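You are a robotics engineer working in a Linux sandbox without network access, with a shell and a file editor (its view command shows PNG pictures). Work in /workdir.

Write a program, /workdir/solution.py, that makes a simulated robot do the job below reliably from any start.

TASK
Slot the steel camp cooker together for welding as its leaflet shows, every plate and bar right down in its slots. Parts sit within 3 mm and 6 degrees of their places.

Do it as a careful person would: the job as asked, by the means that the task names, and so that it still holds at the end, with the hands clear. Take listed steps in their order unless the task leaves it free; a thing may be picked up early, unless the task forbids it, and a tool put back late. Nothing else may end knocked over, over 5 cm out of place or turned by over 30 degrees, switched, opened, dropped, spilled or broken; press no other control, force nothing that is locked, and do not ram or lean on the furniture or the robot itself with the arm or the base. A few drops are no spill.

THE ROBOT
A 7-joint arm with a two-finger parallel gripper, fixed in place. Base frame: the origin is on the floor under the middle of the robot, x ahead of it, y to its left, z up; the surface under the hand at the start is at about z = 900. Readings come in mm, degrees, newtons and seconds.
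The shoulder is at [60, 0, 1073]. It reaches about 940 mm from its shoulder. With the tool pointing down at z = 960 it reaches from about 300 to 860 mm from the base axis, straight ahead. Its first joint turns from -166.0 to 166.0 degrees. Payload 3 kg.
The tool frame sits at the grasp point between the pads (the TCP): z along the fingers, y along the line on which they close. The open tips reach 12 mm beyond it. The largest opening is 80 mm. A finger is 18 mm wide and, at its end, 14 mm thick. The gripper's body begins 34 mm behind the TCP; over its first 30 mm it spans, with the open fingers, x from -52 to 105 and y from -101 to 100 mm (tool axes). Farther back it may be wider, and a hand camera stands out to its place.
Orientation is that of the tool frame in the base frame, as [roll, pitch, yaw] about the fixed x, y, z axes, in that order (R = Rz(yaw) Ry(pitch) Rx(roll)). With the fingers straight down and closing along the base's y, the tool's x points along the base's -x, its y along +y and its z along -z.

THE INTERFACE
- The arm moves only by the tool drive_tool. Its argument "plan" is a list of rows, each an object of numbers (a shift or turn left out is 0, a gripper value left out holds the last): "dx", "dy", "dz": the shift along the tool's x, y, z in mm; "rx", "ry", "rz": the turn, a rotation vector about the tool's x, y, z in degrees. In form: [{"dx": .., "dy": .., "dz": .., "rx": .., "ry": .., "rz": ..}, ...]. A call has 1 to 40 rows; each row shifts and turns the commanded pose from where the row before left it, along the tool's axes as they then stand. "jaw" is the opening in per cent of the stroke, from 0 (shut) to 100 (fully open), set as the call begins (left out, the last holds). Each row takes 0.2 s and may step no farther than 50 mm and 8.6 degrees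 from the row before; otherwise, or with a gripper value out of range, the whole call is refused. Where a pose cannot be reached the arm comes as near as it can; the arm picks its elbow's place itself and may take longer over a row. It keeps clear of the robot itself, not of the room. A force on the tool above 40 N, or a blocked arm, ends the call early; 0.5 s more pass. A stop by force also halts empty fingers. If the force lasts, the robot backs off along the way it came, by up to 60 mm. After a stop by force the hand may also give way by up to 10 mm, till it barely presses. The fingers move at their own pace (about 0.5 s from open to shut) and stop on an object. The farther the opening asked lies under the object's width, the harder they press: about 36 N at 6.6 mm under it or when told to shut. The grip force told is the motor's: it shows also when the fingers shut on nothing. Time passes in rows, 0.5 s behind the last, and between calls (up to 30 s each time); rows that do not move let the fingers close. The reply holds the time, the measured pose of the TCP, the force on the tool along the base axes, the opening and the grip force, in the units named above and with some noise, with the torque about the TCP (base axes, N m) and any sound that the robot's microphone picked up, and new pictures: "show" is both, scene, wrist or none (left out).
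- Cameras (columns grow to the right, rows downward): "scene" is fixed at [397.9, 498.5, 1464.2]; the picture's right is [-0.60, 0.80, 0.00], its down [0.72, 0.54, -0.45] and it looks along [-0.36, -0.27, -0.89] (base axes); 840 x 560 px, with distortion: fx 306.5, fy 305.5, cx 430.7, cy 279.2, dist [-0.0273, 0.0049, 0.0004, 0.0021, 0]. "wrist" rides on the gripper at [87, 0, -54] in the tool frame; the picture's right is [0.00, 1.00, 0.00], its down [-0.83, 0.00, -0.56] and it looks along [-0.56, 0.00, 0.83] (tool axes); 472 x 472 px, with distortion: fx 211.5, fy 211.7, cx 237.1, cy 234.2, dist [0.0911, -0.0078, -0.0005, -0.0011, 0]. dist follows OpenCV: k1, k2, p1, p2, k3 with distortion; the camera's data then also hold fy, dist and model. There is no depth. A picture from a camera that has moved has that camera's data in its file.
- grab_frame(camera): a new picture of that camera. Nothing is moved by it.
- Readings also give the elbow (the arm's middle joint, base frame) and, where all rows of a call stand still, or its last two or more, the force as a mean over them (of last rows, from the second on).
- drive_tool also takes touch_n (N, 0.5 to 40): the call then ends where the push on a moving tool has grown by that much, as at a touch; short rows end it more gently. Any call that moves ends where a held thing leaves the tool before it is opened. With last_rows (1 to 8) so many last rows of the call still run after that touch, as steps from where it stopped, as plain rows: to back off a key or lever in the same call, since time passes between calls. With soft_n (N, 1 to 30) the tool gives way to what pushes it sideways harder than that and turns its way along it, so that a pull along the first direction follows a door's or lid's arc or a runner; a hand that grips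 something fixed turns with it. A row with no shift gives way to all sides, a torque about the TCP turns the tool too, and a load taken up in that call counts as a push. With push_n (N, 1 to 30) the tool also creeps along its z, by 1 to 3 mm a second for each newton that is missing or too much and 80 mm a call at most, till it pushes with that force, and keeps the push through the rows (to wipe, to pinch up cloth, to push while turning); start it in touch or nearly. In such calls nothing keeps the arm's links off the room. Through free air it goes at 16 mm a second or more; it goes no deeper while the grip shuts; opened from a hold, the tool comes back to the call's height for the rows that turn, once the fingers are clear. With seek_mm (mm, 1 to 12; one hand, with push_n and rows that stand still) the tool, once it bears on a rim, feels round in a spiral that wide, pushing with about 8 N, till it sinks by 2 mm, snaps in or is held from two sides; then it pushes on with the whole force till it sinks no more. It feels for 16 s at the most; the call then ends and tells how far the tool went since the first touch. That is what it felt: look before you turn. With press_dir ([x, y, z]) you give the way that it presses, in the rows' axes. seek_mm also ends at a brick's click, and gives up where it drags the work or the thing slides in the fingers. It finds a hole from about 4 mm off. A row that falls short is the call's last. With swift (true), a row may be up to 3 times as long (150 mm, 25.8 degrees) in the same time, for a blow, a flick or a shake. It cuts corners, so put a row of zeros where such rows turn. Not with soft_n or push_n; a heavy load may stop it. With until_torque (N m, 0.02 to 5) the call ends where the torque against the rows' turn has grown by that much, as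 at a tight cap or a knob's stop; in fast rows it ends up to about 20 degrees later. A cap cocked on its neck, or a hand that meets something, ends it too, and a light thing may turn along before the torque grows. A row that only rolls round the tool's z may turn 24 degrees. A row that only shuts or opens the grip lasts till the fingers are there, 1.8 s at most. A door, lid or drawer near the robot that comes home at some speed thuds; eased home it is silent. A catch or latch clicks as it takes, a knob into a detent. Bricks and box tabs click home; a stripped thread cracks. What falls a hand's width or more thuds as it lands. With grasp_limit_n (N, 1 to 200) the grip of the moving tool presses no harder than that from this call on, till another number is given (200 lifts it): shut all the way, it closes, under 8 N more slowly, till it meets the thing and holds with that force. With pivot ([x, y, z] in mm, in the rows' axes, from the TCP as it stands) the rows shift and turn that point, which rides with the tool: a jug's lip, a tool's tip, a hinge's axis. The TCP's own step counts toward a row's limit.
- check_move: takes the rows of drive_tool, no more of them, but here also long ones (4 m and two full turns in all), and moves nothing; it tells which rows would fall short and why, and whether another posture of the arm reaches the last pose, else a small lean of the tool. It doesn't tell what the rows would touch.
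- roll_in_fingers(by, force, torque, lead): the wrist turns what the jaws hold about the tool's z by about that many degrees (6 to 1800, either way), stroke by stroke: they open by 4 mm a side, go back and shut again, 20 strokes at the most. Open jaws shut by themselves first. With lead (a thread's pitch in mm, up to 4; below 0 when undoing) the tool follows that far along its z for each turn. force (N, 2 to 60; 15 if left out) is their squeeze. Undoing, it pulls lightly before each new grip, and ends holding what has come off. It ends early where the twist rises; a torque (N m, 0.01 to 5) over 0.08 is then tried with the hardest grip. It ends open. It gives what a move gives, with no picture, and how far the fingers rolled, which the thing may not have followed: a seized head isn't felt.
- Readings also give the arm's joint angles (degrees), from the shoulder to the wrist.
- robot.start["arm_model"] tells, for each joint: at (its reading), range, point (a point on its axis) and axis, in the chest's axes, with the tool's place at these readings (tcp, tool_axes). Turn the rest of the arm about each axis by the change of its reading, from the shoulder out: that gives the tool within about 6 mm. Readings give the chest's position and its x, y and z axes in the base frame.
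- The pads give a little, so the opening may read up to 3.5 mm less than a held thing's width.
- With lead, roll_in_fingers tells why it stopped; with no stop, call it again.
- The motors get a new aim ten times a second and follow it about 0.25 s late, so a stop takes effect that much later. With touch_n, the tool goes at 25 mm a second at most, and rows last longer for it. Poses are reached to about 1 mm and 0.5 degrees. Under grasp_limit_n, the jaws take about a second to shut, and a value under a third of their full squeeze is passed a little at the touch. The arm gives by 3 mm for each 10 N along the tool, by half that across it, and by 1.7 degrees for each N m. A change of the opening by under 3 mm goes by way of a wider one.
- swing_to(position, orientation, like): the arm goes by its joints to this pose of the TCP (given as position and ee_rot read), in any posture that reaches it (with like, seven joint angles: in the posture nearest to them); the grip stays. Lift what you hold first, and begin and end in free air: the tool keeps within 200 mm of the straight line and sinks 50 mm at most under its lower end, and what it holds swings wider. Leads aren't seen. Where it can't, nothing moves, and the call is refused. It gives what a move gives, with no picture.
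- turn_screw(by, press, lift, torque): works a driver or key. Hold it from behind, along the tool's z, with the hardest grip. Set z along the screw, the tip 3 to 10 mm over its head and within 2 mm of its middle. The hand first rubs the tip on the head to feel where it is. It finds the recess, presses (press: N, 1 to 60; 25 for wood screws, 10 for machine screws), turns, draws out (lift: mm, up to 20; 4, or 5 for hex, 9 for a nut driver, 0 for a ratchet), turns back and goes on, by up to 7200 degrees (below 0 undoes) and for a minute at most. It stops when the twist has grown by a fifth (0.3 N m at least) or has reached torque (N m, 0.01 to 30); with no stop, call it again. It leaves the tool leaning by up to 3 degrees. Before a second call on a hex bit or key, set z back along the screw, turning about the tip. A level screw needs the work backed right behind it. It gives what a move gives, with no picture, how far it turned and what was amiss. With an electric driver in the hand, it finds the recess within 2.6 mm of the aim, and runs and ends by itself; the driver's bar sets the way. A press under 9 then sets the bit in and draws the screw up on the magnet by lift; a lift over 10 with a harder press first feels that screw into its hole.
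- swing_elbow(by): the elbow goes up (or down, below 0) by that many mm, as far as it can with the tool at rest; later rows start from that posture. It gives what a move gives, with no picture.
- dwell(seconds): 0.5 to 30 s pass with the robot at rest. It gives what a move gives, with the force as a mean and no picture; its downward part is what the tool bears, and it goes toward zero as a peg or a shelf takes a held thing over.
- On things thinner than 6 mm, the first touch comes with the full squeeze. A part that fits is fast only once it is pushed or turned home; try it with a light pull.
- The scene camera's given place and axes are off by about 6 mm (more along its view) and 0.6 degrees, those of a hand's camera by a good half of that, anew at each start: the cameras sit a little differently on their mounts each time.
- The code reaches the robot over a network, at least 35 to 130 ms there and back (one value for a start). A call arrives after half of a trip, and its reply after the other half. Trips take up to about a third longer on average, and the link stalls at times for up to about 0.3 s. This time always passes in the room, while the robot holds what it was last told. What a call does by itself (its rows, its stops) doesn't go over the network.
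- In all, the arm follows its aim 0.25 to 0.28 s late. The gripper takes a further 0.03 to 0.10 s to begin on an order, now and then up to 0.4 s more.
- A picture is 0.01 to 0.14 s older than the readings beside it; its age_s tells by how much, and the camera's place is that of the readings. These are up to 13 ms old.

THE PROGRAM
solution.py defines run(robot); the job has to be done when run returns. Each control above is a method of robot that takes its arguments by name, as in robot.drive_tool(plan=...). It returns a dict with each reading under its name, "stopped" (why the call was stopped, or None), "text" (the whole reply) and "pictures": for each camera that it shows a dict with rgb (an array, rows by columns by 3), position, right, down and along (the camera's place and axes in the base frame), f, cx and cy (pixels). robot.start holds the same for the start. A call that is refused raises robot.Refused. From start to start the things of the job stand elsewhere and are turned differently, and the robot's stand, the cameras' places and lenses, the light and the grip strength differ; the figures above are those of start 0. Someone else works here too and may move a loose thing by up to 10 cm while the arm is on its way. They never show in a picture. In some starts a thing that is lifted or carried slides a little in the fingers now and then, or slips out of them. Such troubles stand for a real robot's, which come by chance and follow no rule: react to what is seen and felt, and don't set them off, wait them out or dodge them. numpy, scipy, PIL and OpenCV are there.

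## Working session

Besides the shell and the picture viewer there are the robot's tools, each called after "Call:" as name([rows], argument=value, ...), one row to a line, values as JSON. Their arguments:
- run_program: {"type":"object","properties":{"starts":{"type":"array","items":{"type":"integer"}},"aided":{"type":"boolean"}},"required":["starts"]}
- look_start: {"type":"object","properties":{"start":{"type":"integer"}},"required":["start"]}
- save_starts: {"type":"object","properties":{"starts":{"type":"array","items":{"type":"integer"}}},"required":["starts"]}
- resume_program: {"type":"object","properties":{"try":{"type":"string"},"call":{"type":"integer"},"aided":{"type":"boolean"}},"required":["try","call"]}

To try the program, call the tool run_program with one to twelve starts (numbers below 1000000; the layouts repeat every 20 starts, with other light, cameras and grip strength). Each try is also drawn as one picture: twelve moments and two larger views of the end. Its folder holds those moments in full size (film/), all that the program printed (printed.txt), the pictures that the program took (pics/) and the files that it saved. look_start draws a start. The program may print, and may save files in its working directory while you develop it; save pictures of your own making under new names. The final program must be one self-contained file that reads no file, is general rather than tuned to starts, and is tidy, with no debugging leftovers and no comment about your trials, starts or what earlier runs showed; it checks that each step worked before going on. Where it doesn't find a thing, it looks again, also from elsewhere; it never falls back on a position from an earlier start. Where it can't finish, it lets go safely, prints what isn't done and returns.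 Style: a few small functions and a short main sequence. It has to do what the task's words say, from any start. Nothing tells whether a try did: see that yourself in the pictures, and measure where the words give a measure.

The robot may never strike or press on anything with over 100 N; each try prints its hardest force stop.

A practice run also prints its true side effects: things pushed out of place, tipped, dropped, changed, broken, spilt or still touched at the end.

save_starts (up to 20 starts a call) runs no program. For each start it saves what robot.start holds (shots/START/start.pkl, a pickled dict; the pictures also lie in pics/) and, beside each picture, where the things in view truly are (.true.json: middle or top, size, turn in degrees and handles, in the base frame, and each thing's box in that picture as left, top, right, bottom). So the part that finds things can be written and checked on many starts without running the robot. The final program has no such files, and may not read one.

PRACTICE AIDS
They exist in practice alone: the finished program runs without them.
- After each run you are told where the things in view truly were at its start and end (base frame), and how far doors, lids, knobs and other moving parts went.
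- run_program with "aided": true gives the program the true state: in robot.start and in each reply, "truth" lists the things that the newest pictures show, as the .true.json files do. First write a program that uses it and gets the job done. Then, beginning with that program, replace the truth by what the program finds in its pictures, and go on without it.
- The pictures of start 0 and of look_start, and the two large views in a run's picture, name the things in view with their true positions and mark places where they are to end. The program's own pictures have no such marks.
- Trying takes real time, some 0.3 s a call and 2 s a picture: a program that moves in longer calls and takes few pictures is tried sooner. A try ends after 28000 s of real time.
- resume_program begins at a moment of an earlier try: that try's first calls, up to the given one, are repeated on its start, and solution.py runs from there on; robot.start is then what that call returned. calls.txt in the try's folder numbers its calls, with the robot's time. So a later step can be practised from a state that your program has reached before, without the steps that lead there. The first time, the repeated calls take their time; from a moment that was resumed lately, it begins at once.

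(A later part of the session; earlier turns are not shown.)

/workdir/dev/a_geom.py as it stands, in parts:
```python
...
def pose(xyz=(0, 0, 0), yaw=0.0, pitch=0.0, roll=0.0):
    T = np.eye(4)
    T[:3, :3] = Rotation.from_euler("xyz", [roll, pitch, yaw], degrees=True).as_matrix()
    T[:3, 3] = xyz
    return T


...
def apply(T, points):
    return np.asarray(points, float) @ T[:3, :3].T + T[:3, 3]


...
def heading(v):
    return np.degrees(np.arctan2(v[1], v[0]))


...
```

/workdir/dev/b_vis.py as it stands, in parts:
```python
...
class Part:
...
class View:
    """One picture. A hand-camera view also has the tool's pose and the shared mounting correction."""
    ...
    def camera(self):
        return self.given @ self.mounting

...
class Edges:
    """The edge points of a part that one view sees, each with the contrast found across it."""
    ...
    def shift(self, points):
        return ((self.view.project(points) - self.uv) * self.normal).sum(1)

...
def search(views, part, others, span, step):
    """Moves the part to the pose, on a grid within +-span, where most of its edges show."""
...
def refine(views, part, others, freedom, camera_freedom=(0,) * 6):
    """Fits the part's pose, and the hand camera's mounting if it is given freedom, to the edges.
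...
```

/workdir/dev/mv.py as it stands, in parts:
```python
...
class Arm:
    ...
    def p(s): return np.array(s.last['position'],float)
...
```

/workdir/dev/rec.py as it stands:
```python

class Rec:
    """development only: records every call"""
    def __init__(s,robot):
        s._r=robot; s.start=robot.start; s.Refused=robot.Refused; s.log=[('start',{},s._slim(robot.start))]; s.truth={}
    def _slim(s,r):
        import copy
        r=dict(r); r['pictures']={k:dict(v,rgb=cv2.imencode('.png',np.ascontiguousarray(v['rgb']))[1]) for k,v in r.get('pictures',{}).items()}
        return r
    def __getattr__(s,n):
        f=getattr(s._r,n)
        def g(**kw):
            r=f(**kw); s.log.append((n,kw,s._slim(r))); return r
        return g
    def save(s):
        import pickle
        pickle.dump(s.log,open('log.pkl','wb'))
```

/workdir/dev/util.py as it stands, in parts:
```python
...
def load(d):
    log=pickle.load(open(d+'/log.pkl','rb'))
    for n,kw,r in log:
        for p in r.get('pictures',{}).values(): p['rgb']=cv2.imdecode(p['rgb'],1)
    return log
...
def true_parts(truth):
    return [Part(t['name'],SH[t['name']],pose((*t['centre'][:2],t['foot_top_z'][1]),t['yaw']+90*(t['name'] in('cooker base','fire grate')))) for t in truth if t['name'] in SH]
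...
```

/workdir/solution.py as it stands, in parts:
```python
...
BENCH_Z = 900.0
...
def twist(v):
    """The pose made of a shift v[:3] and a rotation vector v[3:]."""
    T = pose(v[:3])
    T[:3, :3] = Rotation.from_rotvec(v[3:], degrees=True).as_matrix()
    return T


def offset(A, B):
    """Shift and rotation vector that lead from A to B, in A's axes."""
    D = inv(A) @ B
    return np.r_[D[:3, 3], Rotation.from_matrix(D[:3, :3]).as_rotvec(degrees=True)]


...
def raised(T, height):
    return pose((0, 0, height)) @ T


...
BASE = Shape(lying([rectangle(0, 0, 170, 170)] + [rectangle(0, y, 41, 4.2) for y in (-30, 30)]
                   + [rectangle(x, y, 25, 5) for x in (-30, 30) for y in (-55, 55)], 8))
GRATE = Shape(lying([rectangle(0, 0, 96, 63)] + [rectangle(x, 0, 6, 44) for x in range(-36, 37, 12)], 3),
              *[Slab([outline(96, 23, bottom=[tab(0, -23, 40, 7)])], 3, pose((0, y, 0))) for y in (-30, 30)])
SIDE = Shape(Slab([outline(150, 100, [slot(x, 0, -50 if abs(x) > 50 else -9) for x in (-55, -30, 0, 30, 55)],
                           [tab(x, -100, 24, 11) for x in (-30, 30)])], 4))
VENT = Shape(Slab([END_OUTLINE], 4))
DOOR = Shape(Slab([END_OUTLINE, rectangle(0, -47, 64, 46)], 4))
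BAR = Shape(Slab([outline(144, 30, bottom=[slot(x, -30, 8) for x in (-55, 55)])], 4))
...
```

View /workdir/pics/o.png

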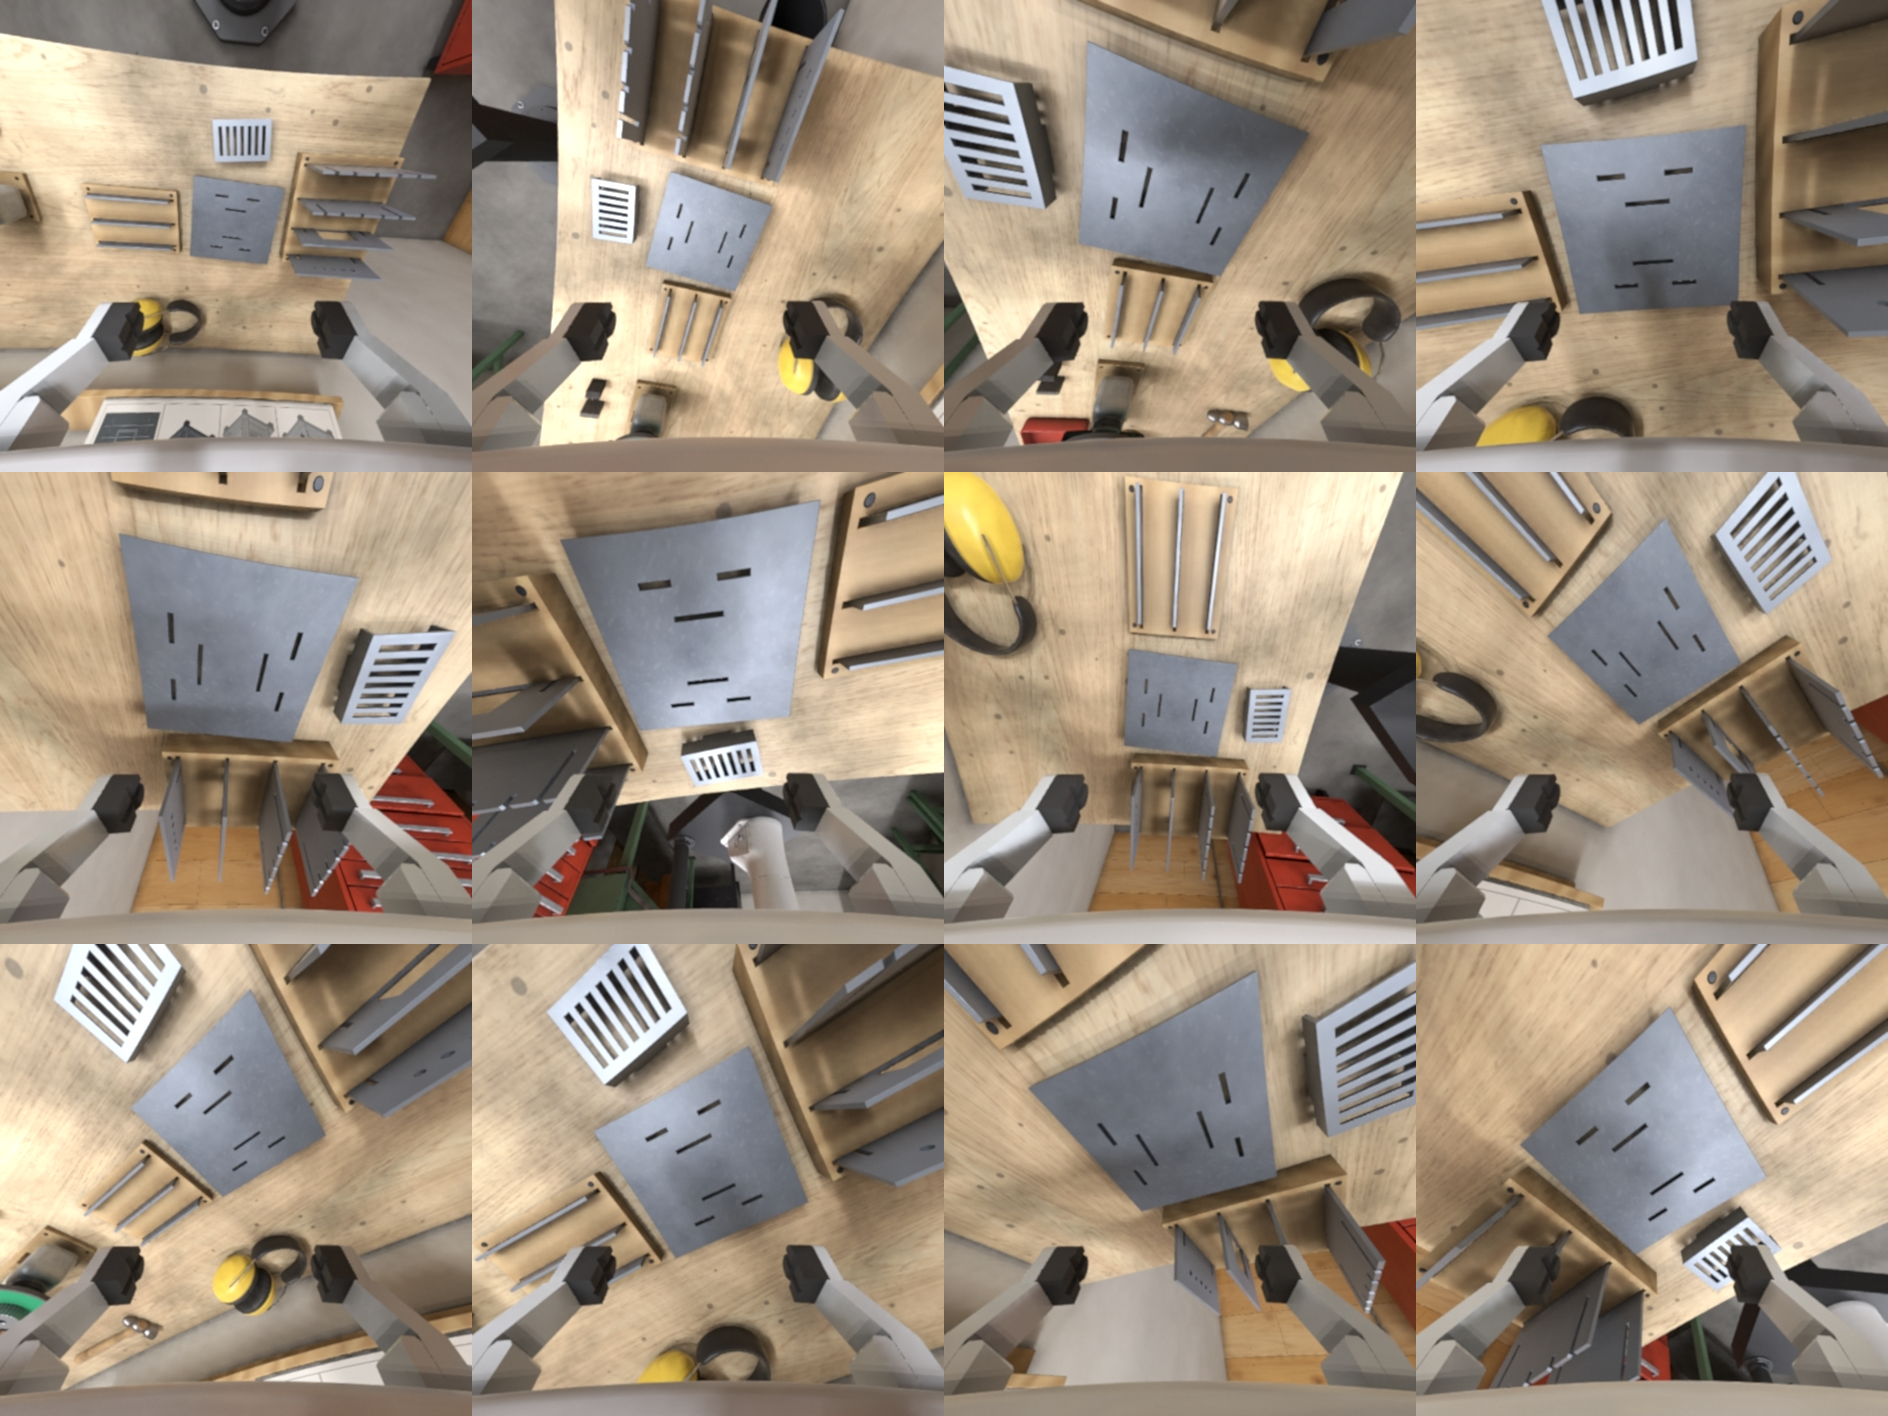

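```bash
cd /workdir/dev; cat >> util.py <<'E'
import json
def start_truth(s):
    tr={}
    for f in sorted(glob.glob(f'/workdir/shots/{s}/pics/*.true.json')):
        for t in json.load(open(f))['things']: tr[(t['name'],tuple(np.round(t['centre'])))]=t
    return list(tr.values())
E
cat > t5.py <<'E'
from util import *
def hand_at(xyz,yaw,lean=0): return pose(xyz,yaw,roll=180)@pose(pitch=lean)
def stretch(T,S=(60,0,1073)):
    x,y,z=apply(inv(T),S); return np.hypot(np.hypot(x,y)-88,z+207)
for s in range(20):
    st=pickle.load(open(f'/workdir/shots/{s}/start.pkl','rb'))
    if s==0: print(st['arm_model'])
    P=true_parts(start_truth(s))
    v=[p for p in P if p.name=='vent plate']
    out=''
    if v:
        out=[int(stretch(v[0].at@hand_at((0,0,13),0,l))) for l in (0,-7,-14,-20)]
    print(s,st['chest position'],out,[int(stretch(P[0].at@hand_at((x,0,200),0))) for x in (-55,55)],[int(stretch(P[0].at@hand_at((0,x,120),0))) for x in (-55,55)],max(int(stretch(p.at@hand_at((0,0,20),0))) for p in P if p.name=='pot bar'), ' '.join(f"{p.name[:4]}({p.at[0,3]:.0f},{p.at[1,3]:.0f},{heading(p.at[:3,0]):.0f})" for p in P) if s>12 else '')
E
python t5.py
```

```text
{'at': [74.29, -22.48, -0.59, 116.08, -0.23, 86.39, 73.76], 'range': [[-164.0, 164.0], [-99.0, 99.0], [-164.0, 164.0], [6.0, 174.0], [-164.0, 164.0], [-33.0, 179.0], [-209.0, 119.0]], 'point': [[60.0, 0.0, 0.0], [60.0, 0.0, 0.0], [27.3, -116.3, 292.0], [48.7, -43.1, 323.5], [157.7, 329.7, 381.7], [157.7, 329.7, 381.7], [182.3, 414.2, 274.7]], 'axis': [[0.0, 0.0, 1.0], [-0.9626, 0.2708, 0.0], [-0.1035, -0.368, 0.924], [-0.96, 0.28, 0.0039], [0.2792, 0.9582, -0.0629], [-0.9601, 0.2797, -0.0001], [0.0001, 0.0001, -1.0]], 'slides': [False, False, False, False, False, False, False], 'tcp': [182.4, 414.2, 174.7], 'tool_axes':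 [[-1.0, 0.0001, -0.0001], [0.0001, 1.0, 0.0001], [0.0001, 0.0001, -1.0]]}
0 [-0.0, -0.0, 1073.0] [530, 521, 513, 506] [567, 473] [493, 480] 522 
1 [-0.1, 0.1, 1073.0] [683, 675, 667, 660] [519, 516] [531, 429] 652 
2 [0.1, -0.1, 1073.1] [548, 537, 527, 519] [556, 544] [463, 566] 507 
3 [-0.0, -0.1, 1073.0] [592, 582, 573, 565] [490, 585] [501, 510] 555 
4 [0.2, -0.2, 1073.0] [576, 568, 561, 555] [602, 591] [616, 512] 569 
5 [0.3, -0.1, 1073.0] [668, 662, 655, 650] [649, 665] [576, 680] 664 
6 [0.0, 0.1, 1073.1] [716, 710, 704, 699] [622, 723] [653, 643] 711 
7 [0.0, 0.1, 1072.9] [576, 568, 561, 555] [464, 558] [471, 483] 569 
8 [-0.1, -0.0, 1072.8] [729, 721, 714, 707] [667, 682] [698, 594] 701 
9 [-0.1, -0.1, 1073.0] [576, 568, 561, 555] [484, 579] [493, 504] 569 
10 [0.0, 0.1, 1073.1] [576, 568, 561, 555] [420, 510] [436, 419] 569 
11 [0.1, 0.0, 1073.0] [732, 722, 713, 705] [568, 602] [602, 504] 675 
12 [0.0, 0.1, 1073.0] [611, 599, 588, 579] [465, 558] [469, 487] 546 
13 [-0.1, -0.0, 1073.1] [538, 534, 530, 527] [431, 518] [453, 421] 586 cook(534,-98,7) fire(740,-58,-21) side(477,100,-90) side(537,100,-90) door(597,100,-90) vent(657,100,-90) pot (562,-290,-90) pot (612,-290,-90) pot (662,-290,-90)
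14 [-0.1, -0.0, 1073.0] [622, 615, 608, 602] [469, 564] [488, 479] 616 cook(452,363,48) fire(558,152,-79) side(267,479,-45) side(309,521,-45) door(352,563,-45) vent(394,606,-45) pot (603,263,-45) pot (638,298,-45) pot (673,334,-45)
15 [0.1, 0.1, 1073.0] [668, 662, 655, 650] [583, 683] [602, 611] 664 cook(538,463,39) fire(640,138,-95) side(302,514,-45) side(344,556,-45) door(387,599,-45) vent(429,641,-45) pot (638,298,-45) pot (673,334,-45) pot (709,369,-45)
16 [-0.0, 0.1, 1073.1] [719, 708, 697, 688] [597, 504] [533, 506] 638 cook(352,493,-136) fire(494,303,153) side(196,620,-45) side(238,663,-45) door(281,705,-45) vent(323,747,-45) pot (532,404,-45) pot (567,440,-45) pot (602,475,-45)
17 [0.2, 0.1, 1072.9] [611, 599, 588, 579] [440, 531] [440, 458] 546 cook(332,416,46) fire(464,558,116) side(161,514,-45) side(203,556,-45) door(245,599,-45) vent(288,641,-45) pot (496,298,-45) pot (532,334,-45) pot (567,369,-45)
18 [0.0, 0.2, 1073.1] [655, 645, 634, 626] [535, 628] [535, 568] 595 cook(421,489,35) fire(446,222,79) side(196,549,-45) side(238,592,-45) door(281,634,-45) vent(323,677,-45) pot (532,334,-45) pot (567,369,-45) pot (603,404,-45)
19 [0.1, -0.2, 1073.1] [676, 664, 652, 643] [588, 496] [526, 494] 589 cook(332,493,-137) fire(457,602,96) side(161,585,-45) side(203,627,-45) door(245,670,-45) vent(288,712,-45) pot (496,369,-45) pot (532,404,-45) pot (567,440,-45)
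```

```bash
cd /workdir/dev; cat > c_arm.py <<'E'


# ---------------------------------------------------------------- the arm

SHOULDER = np.array([60.0, 0.0, 1073.0])
TRAVEL_Z = BENCH_Z + 265


class Trouble(Exception):
    """A step did not work."""


def hand_at(xyz, yaw, lean=0.0):
    """The tool pointing down with its camera on the side of yaw; a positive lean lifts the camera."""
    return pose(xyz, yaw, roll=180) @ pose(pitch=lean)


def bearing(point):
    return heading(point[:2] - SHOULDER[:2])


def stretch(T):
    """Distance from shoulder to wrist with the tool at T; the straight arm has 719 mm."""
    x, y, z = apply(inv(T), SHOULDER)
    return np.hypot(np.hypot(x, y) - 88, z + 207)


def wrist_angle(T):
    """The last joint's angle with the tool at T; it turns from -209 to 119 degrees."""
    return (225 - heading(apply(inv(T), SHOULDER))) % 360 - 225


def within_reach(T, limit=690, pivot=None):
    """T, leant toward the robot about the pivot as far as the arm's length asks."""
    about = pose(T[:3, 3] if pivot is None else pivot, bearing(T[:3, 3]))
    for lean in np.arange(0, 60, 0.25):
        leant = about @ pose(pitch=-lean) @ inv(about) @ T
        if stretch(leant) <= limit:
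            return leant
    raise Trouble("it is out of reach")


class Arm:
    def __init__(self, robot):
        self.robot, self.now, self.mounting = robot, robot.start, np.eye(4)
        self.aim = self.tool

    @property
    def tool(self):
        return pose(self.now["position"], *self.now["ee_rot"][::-1])

    @property
    def load(self):
        """Force and torque on the tool, in base axes."""
        return np.r_[self.now.get("mean force", self.now["contact_force"]), self.now["torque"]]

    @property
    def opening(self):
        return self.now["opening"]

    def look(self):
        picture = self.robot.grab_frame(camera="wrist")["pictures"]["wrist"]
        return View(picture, self.tool, self.opening, self.mounting)

    def drive(self, *goals, pace=40.0, rest=2, **options):
        """Goes straight through the goals, pace mm to a row. Returns False if it was stopped."""
        rows = []
        for goal in goals:
            way = offset(self.aim, goal)
            count = int(max(norm(way[:3]) / pace, norm(way[3:]) / 7)) + 1
            for i in range(count):
                step = offset(twist(way * i / count), twist(way * (i + 1) / count))
                rows.append(dict(zip(("dx", "dy", "dz", "rx", "ry", "rz"), step.tolist())))
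            self.aim = goal
        rows += [{"dz": 0.0}] * rest
        for i in range(0, len(rows), 40):
            self.now = self.robot.drive_tool(plan=rows[i:i + 40], **options)
            if self.now["stopped"]:
                note('  STOP', self.now["stopped"], fmt(self.tool), self.load)  #DBG
                self.aim = self.tool
                return False
        return True

    def grip(self, opening):
        self.drive(rest=4, jaw=opening / 0.8)

    def travel(self, goal):
        """Up, across and down to goal, turning the wrist the way that it can."""
        height = max(TRAVEL_Z, min(self.aim[2, 3], goal[2, 3]))
        ends = [raised(T, max(0, height - T[2, 3])) for T in (self.aim, goal)]
        yaws = [bearing(T[:3, 3]) + 180 - wrist_angle(T) for T in ends]
        first, last = [np.r_[T[:3, 3], yaw, offset(hand_at(T[:3, 3], yaw), T)] for T, yaw in zip(ends, yaws)]
        count = int(max(norm((last - first)[:3]) / 36, abs(yaws[1] - yaws[0]) / 6.5)) + 2
        across = [within_reach(hand_at(v[:3], v[3]) @ twist(v[4:])) for v in np.linspace(first, last, count)]
        if not self.drive(*across, goal, rest=3):
            raise Trouble("the arm was stopped on its way")

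    def steer(self, goal, **options):
        """A short move that makes up for what the arm now falls behind its aim."""
        return self.drive(goal @ inv(self.tool) @ self.aim, **options)
E
cat > e_job.py <<'E'


# ---------------------------------------------------------------- the job

# name, shape, seat on the base, how deep it goes into its slots, how deep it is gripped
STEPS = [("grate", GRATE, pose((0, 0, 23)), 7, 8),
         *[("side plate", SIDE, pose((0, y, 100)), 11, 14) for y in (55, -55)],
         ("vent plate", VENT, pose((55, 0, 100), 90), 100, 14),
         ("door plate", DOOR, pose((-55, 0, 100), 90), 100, 14),
         *[("pot bar", BAR, pose((x, 0, 114), 90), 16, 5) for x in (0, 30, -30)]]

# camera's side (from the bearing), lean, height, slant
SURVEY = [(180, 10, 400, 22), (100, 15, 340, 20), (100, 0, 200, 25), (150, 15, 230, 12),
          (230, -10, 190, 35), (275, 15, 340, 20), (345, 0, 200, 20)]


def look_at(arm, point, side, lean, height, slant):
    yaw = bearing(point) + side
    eye = apply(pose(point, yaw), (height * np.tan(np.radians(slant)), 0, height))
    arm.travel(within_reach(hand_at(eye, yaw, lean) @ pose((-87, 0, 54))))
    return arm.look()


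def calibrate(views, base, others):
    slopes, shifts = [], []
    for view in views:
        seen = Part(base.name, base.shape, base.at)
        search([view], seen, others, (10, 10, 0, 0, 0, 2), 1.0)
        if refine([view], seen, others, (5, 5, 8, 1, 1, 2)) > 0.5:
            edges = Edges(view, base, others, 1)
            slopes.append(edges.slopes())
            shifts.append(edges.shift(apply(seen.at, edges.points)))
    note('calib views', len(slopes))  #DBG
    slopes, shifts = np.vstack(slopes), np.hstack(shifts)
    stiffness = 1 / np.array([10, 10, 2, 1e-4, 1e-4, 5, 4, 4, 7, 0.5, 0.5, 0.5]) ** 2
    step = np.linalg.solve(slopes.T @ slopes + np.diag(stiffness), slopes.T @ shifts)
    base.at = base.at @ twist(step[:6])
    views[0].mounting[:] = views[0].mounting @ twist(step[6:])
    return refine(views, base, others, (5, 5, 2, 0.2, 0.2, 2), (3, 3, 5, 0.5, 0.5, 0.5))


def strain(T):
    return max(0, stretch(T) - 700) + 5 * max(0, abs(wrist_angle(T) + 45) - 157) + 0.003 * abs(wrist_angle(T) + 20)


def pick(arm, part, parts, depth):
    grips = [(hand_at((0, 0, -depth), yaw, lean), 0.1 * abs(lean) + 0.1 * max(0, -lean)) for yaw in (0, 180) for lean in (0, 10, -10, 20, -20)]
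    grip = min(grips, key=lambda g: strain(raised(part.at @ g[0], 25)) + g[1])[0]
    arm.grip(min(80, part.shape.width + 26))
    arm.travel(within_reach(raised(part.at @ grip, 60), 705))
    for height in (25, 0):
        view = arm.look()
        search([view], part, parts, (4, 4, 0, 0, 0, 2), 1.0)
        agreement = refine([view], part, parts, (3, 3, 0.5, 1, 0.1, 2))
        note(' pick fit', fmt(part.at), round(agreement, 2))  #DBG
        if not arm.steer(raised(part.at @ grip, height), pace=5, touch_n=8):
            raise Trouble("the hand met something")
    note(' before close', offset(part.at @ grip, arm.tool), arm.load, arm.now['joint angles'])  #DBG
    arm.grip(0)
    note(' closed', offset(part.at @ grip, arm.tool), arm.load, arm.opening)  #DBG
    x, y, z, rx, ry, rz = offset(arm.tool @ inv(grip), part.at)
    held = inv(grip) @ twist([x, 0, z, 0, ry, 0])
    arm.drive(raised(arm.aim, 28), pace=5)
    note(' lifted', arm.load, arm.opening)  #DBG
    return held


def place(arm, part, held, base, parts, seat, entry):
    seat = min((seat, seat @ pose(yaw=180)), key=lambda s: strain(raised(base.at @ s @ inv(held), entry)))
    mouth = apply(base.at @ seat, (0, 0, entry - part.shape.height))

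    def goal(height, nudge=(0, 0)):
        return within_reach(base.at @ seat @ pose((*nudge, height)) @ inv(held), 712, mouth)

    def miss():
        tip = pose((0, 0, -part.shape.height))
        return offset(base.at @ seat @ tip, arm.tool @ held @ tip)

    arm.travel(goal(entry + 30))
    view = arm.look()
    part.at = arm.tool @ held
    was = base.at
    a = refine([view], base, parts, (2, 2, 0, 0, 0, 1))
    note(' base moved', offset(was, base.at), round(a, 2))  #DBG
    base.at = was
    a = refine([view], part, parts, (2, 0.5, 2, 0.5, 2, 0.5))
    note(' in hand', offset(arm.tool @ held, part.at), round(a, 2), arm.load, arm.opening, arm.now['joint angles'])  #DBG
    for height in (18, 12, 8, 5, 2):
        arm.steer(goal(entry + height), pace=3, rest=3)
        note('  at', height, miss(), arm.load)  #DBG
    free, lag = arm.load, inv(arm.tool) @ arm.aim
    arm.look()
    for nudge in (0, 0.6, -0.6, 1.2, -1.2, 1.8, -1.8):
        if nudge:
            arm.drive(goal(entry + 3, (0, nudge)) @ lag, pace=3)
        arm.drive(goal(entry - 3.5, (0, nudge)) @ lag, pace=1.5, rest=3)
        note('  probe', nudge, miss(), arm.load - free)  #DBG
        if (arm.load - free)[2] < 3:
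            break
    else:
        raise Trouble("it does not enter")
    for height in [*range(entry - 8, 3, -20), 2, -1, -4]:
        arm.drive(goal(height, (0, nudge)) @ lag, pace=2.5, rest=3, touch_n=15)
        note('  down', height, miss(), arm.load - free)  #DBG
    arm.look()
    arm.drive(raised(arm.aim, 2.5), pace=2.5, rest=3)
    note('  relax', miss(), arm.load - free)  #DBG
    arm.grip(part.shape.width + 8)
    note('  open', miss(), arm.load - free, arm.opening)  #DBG
    arm.drive(raised(arm.aim, 40), pace=8)
    part.at = base.at @ seat
    a = refine([arm.look()], part, parts, (2, 2, 2, 2, 2, 2))
    note(' placed', offset(base.at @ seat, part.at), round(a, 2))  #DBG


def run(robot):
    robot = Rec(robot)  #DBG
    try:
        arm = Arm(robot)
        P = true_parts(robot.start['truth'])
        base = P[0]
        views = [look_at(arm, base.at[:3, 3], *v) for v in SURVEY]
        P = true_parts(robot.log[2][2].get('truth') or robot.log[3][2]['truth'])
        base = P[0]
        if np.cos(np.radians(heading(base.at[:3, 0]) + 45 - bearing(base.at[:3, 3]))) < 0:
            base.at = base.at @ pose(yaw=180)
        note('calib', calibrate(views, base, P[1:]), fmt(base.at), offset(np.eye(4), arm.mounting))
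        for p in P[1:]:
            was = p.at
            search(views, p, P, (3, 3, 0, 0, 0, 1), 1.0)
            a = refine(views, p, P, (3, 3, 2, 2, 0.5, 2))
            note(p.name, offset(was, p.at), round(a, 2))
        left = P[1:]
        for name, shape, seat, entry, depth in STEPS:
            part = next(p for p in left if p.shape is shape)
            left.remove(part)
            note(name, 'call', len(robot.log), 't', arm.now['time'])
            place(arm, part, pick(arm, part, P, depth), base, P, seat, entry)
        for v in SURVEY[2:5]:
            look_at(arm, base.at[:3, 3] + (0, 0, 70), *v)
    except Trouble as trouble:
        print(trouble)
    finally:
        robot.save()
E
cat >> rec.py <<'E'
        open('notes.txt','w').write('\n'.join(NOTES)+'\n')
NOTES=[]
np.set_printoptions(suppress=True,linewidth=200,precision=2)
def note(*a): NOTES.append(' '.join(map(str,a)))
def fmt(T): return np.r_[T[:3,3],Rotation.from_matrix(T[:3,:3]).as_euler('xyz',degrees=True)].round(2)
SH={'cooker base':BASE,'fire grate':GRATE,'side plate':SIDE,'door plate':DOOR,'vent plate':VENT,'pot bar':BAR}
def true_parts(truth):
    return [Part(t['name'],SH[t['name']],pose((*t['centre'][:2],t['foot_top_z'][1]),t['yaw']+90*(t['name'] in('cooker base','fire grate')))) for t in truth if t['name'] in SH and 'yaw' in t]
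E
cat > build.sh <<'E'
#!/bin/bash
cd /workdir/dev
if [ "$1" = final ]; then cat [a-f]_*.py | grep -v '#DBG' > ../solution.py; else cat [a-f]_*.py rec.py > ../solution.py; fi
python -m py_compile ../solution.py && wc -l ../solution.py; rm -rf ../__pycache__
E
chmod +x build.sh; ./build.sh; echo "def note(*a): print(*a)" >> util.py
```

```text
563 ../solution.py
```

Call:
run_program(starts=[3], aided=true)

```text
start 3: the program ran to its end; ended at 436 s after 242 calls; force stops 0; side effects: none; picture: runs/007_start3/film.png
truly, at the start (base frame, mm): cooker base middle [430.0, 418.0, 913.0], turned -47.0 degrees; fire grate middle [457.0, 192.0, 915.0], turned 102.0 degrees; side plate middle [196.0, 479.0, 960.0], turned -45.0 degrees; side plate middle [238.0, 521.0, 960.0], turned -45.0 degrees; door plate middle [281.0, 564.0, 954.0], turned -45.0 degrees; vent plate middle [323.0, 606.0, 954.0], turned -45.0 degrees; pot bar middle [532.0, 263.0, 919.0], turned -45.0 degrees; pot bar middle [567.0, 298.0, 919.0], turned -45.0 degrees; pot bar middle [602.0, 334.0, 919.0], turned -45.0 degrees
truly, at the end (base frame, mm): cooker base middle [430.0, 418.0, 913.0], turned -47.0 degrees; fire grate middle [430.0, 417.0, 934.0], turned 133.0 degrees; side plate middle [393.0, 459.0, 971.0], turned -138.0 degrees; side plate middle [467.0, 377.0, 971.0], turned -138.0 degrees; door plate middle [389.0, 381.0, 976.0], turned -47.0 degrees; vent plate middle [471.0, 455.0, 976.0], turned -48.0 degrees; pot bar middle [430.0, 418.0, 1024.0], turned -48.0 degrees; pot bar middle [452.0, 439.0, 1024.0], turned -48.0 degrees; pot bar middle [408.0, 398.0, 1024.0], turned -48.0 degrees; cooker leaflet middle [664.0, 671.0, 1220.0],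 turned -45.0 degrees; knurled lock nut middle [691.0, 132.0, 1021.0], turned -45.0 degrees; new grinding disc middle [691.0, 132.0, 1011.0], turned -45.0 degrees; ear defenders middle [721.0, 509.0, 941.0], turned 45.0 degrees
```

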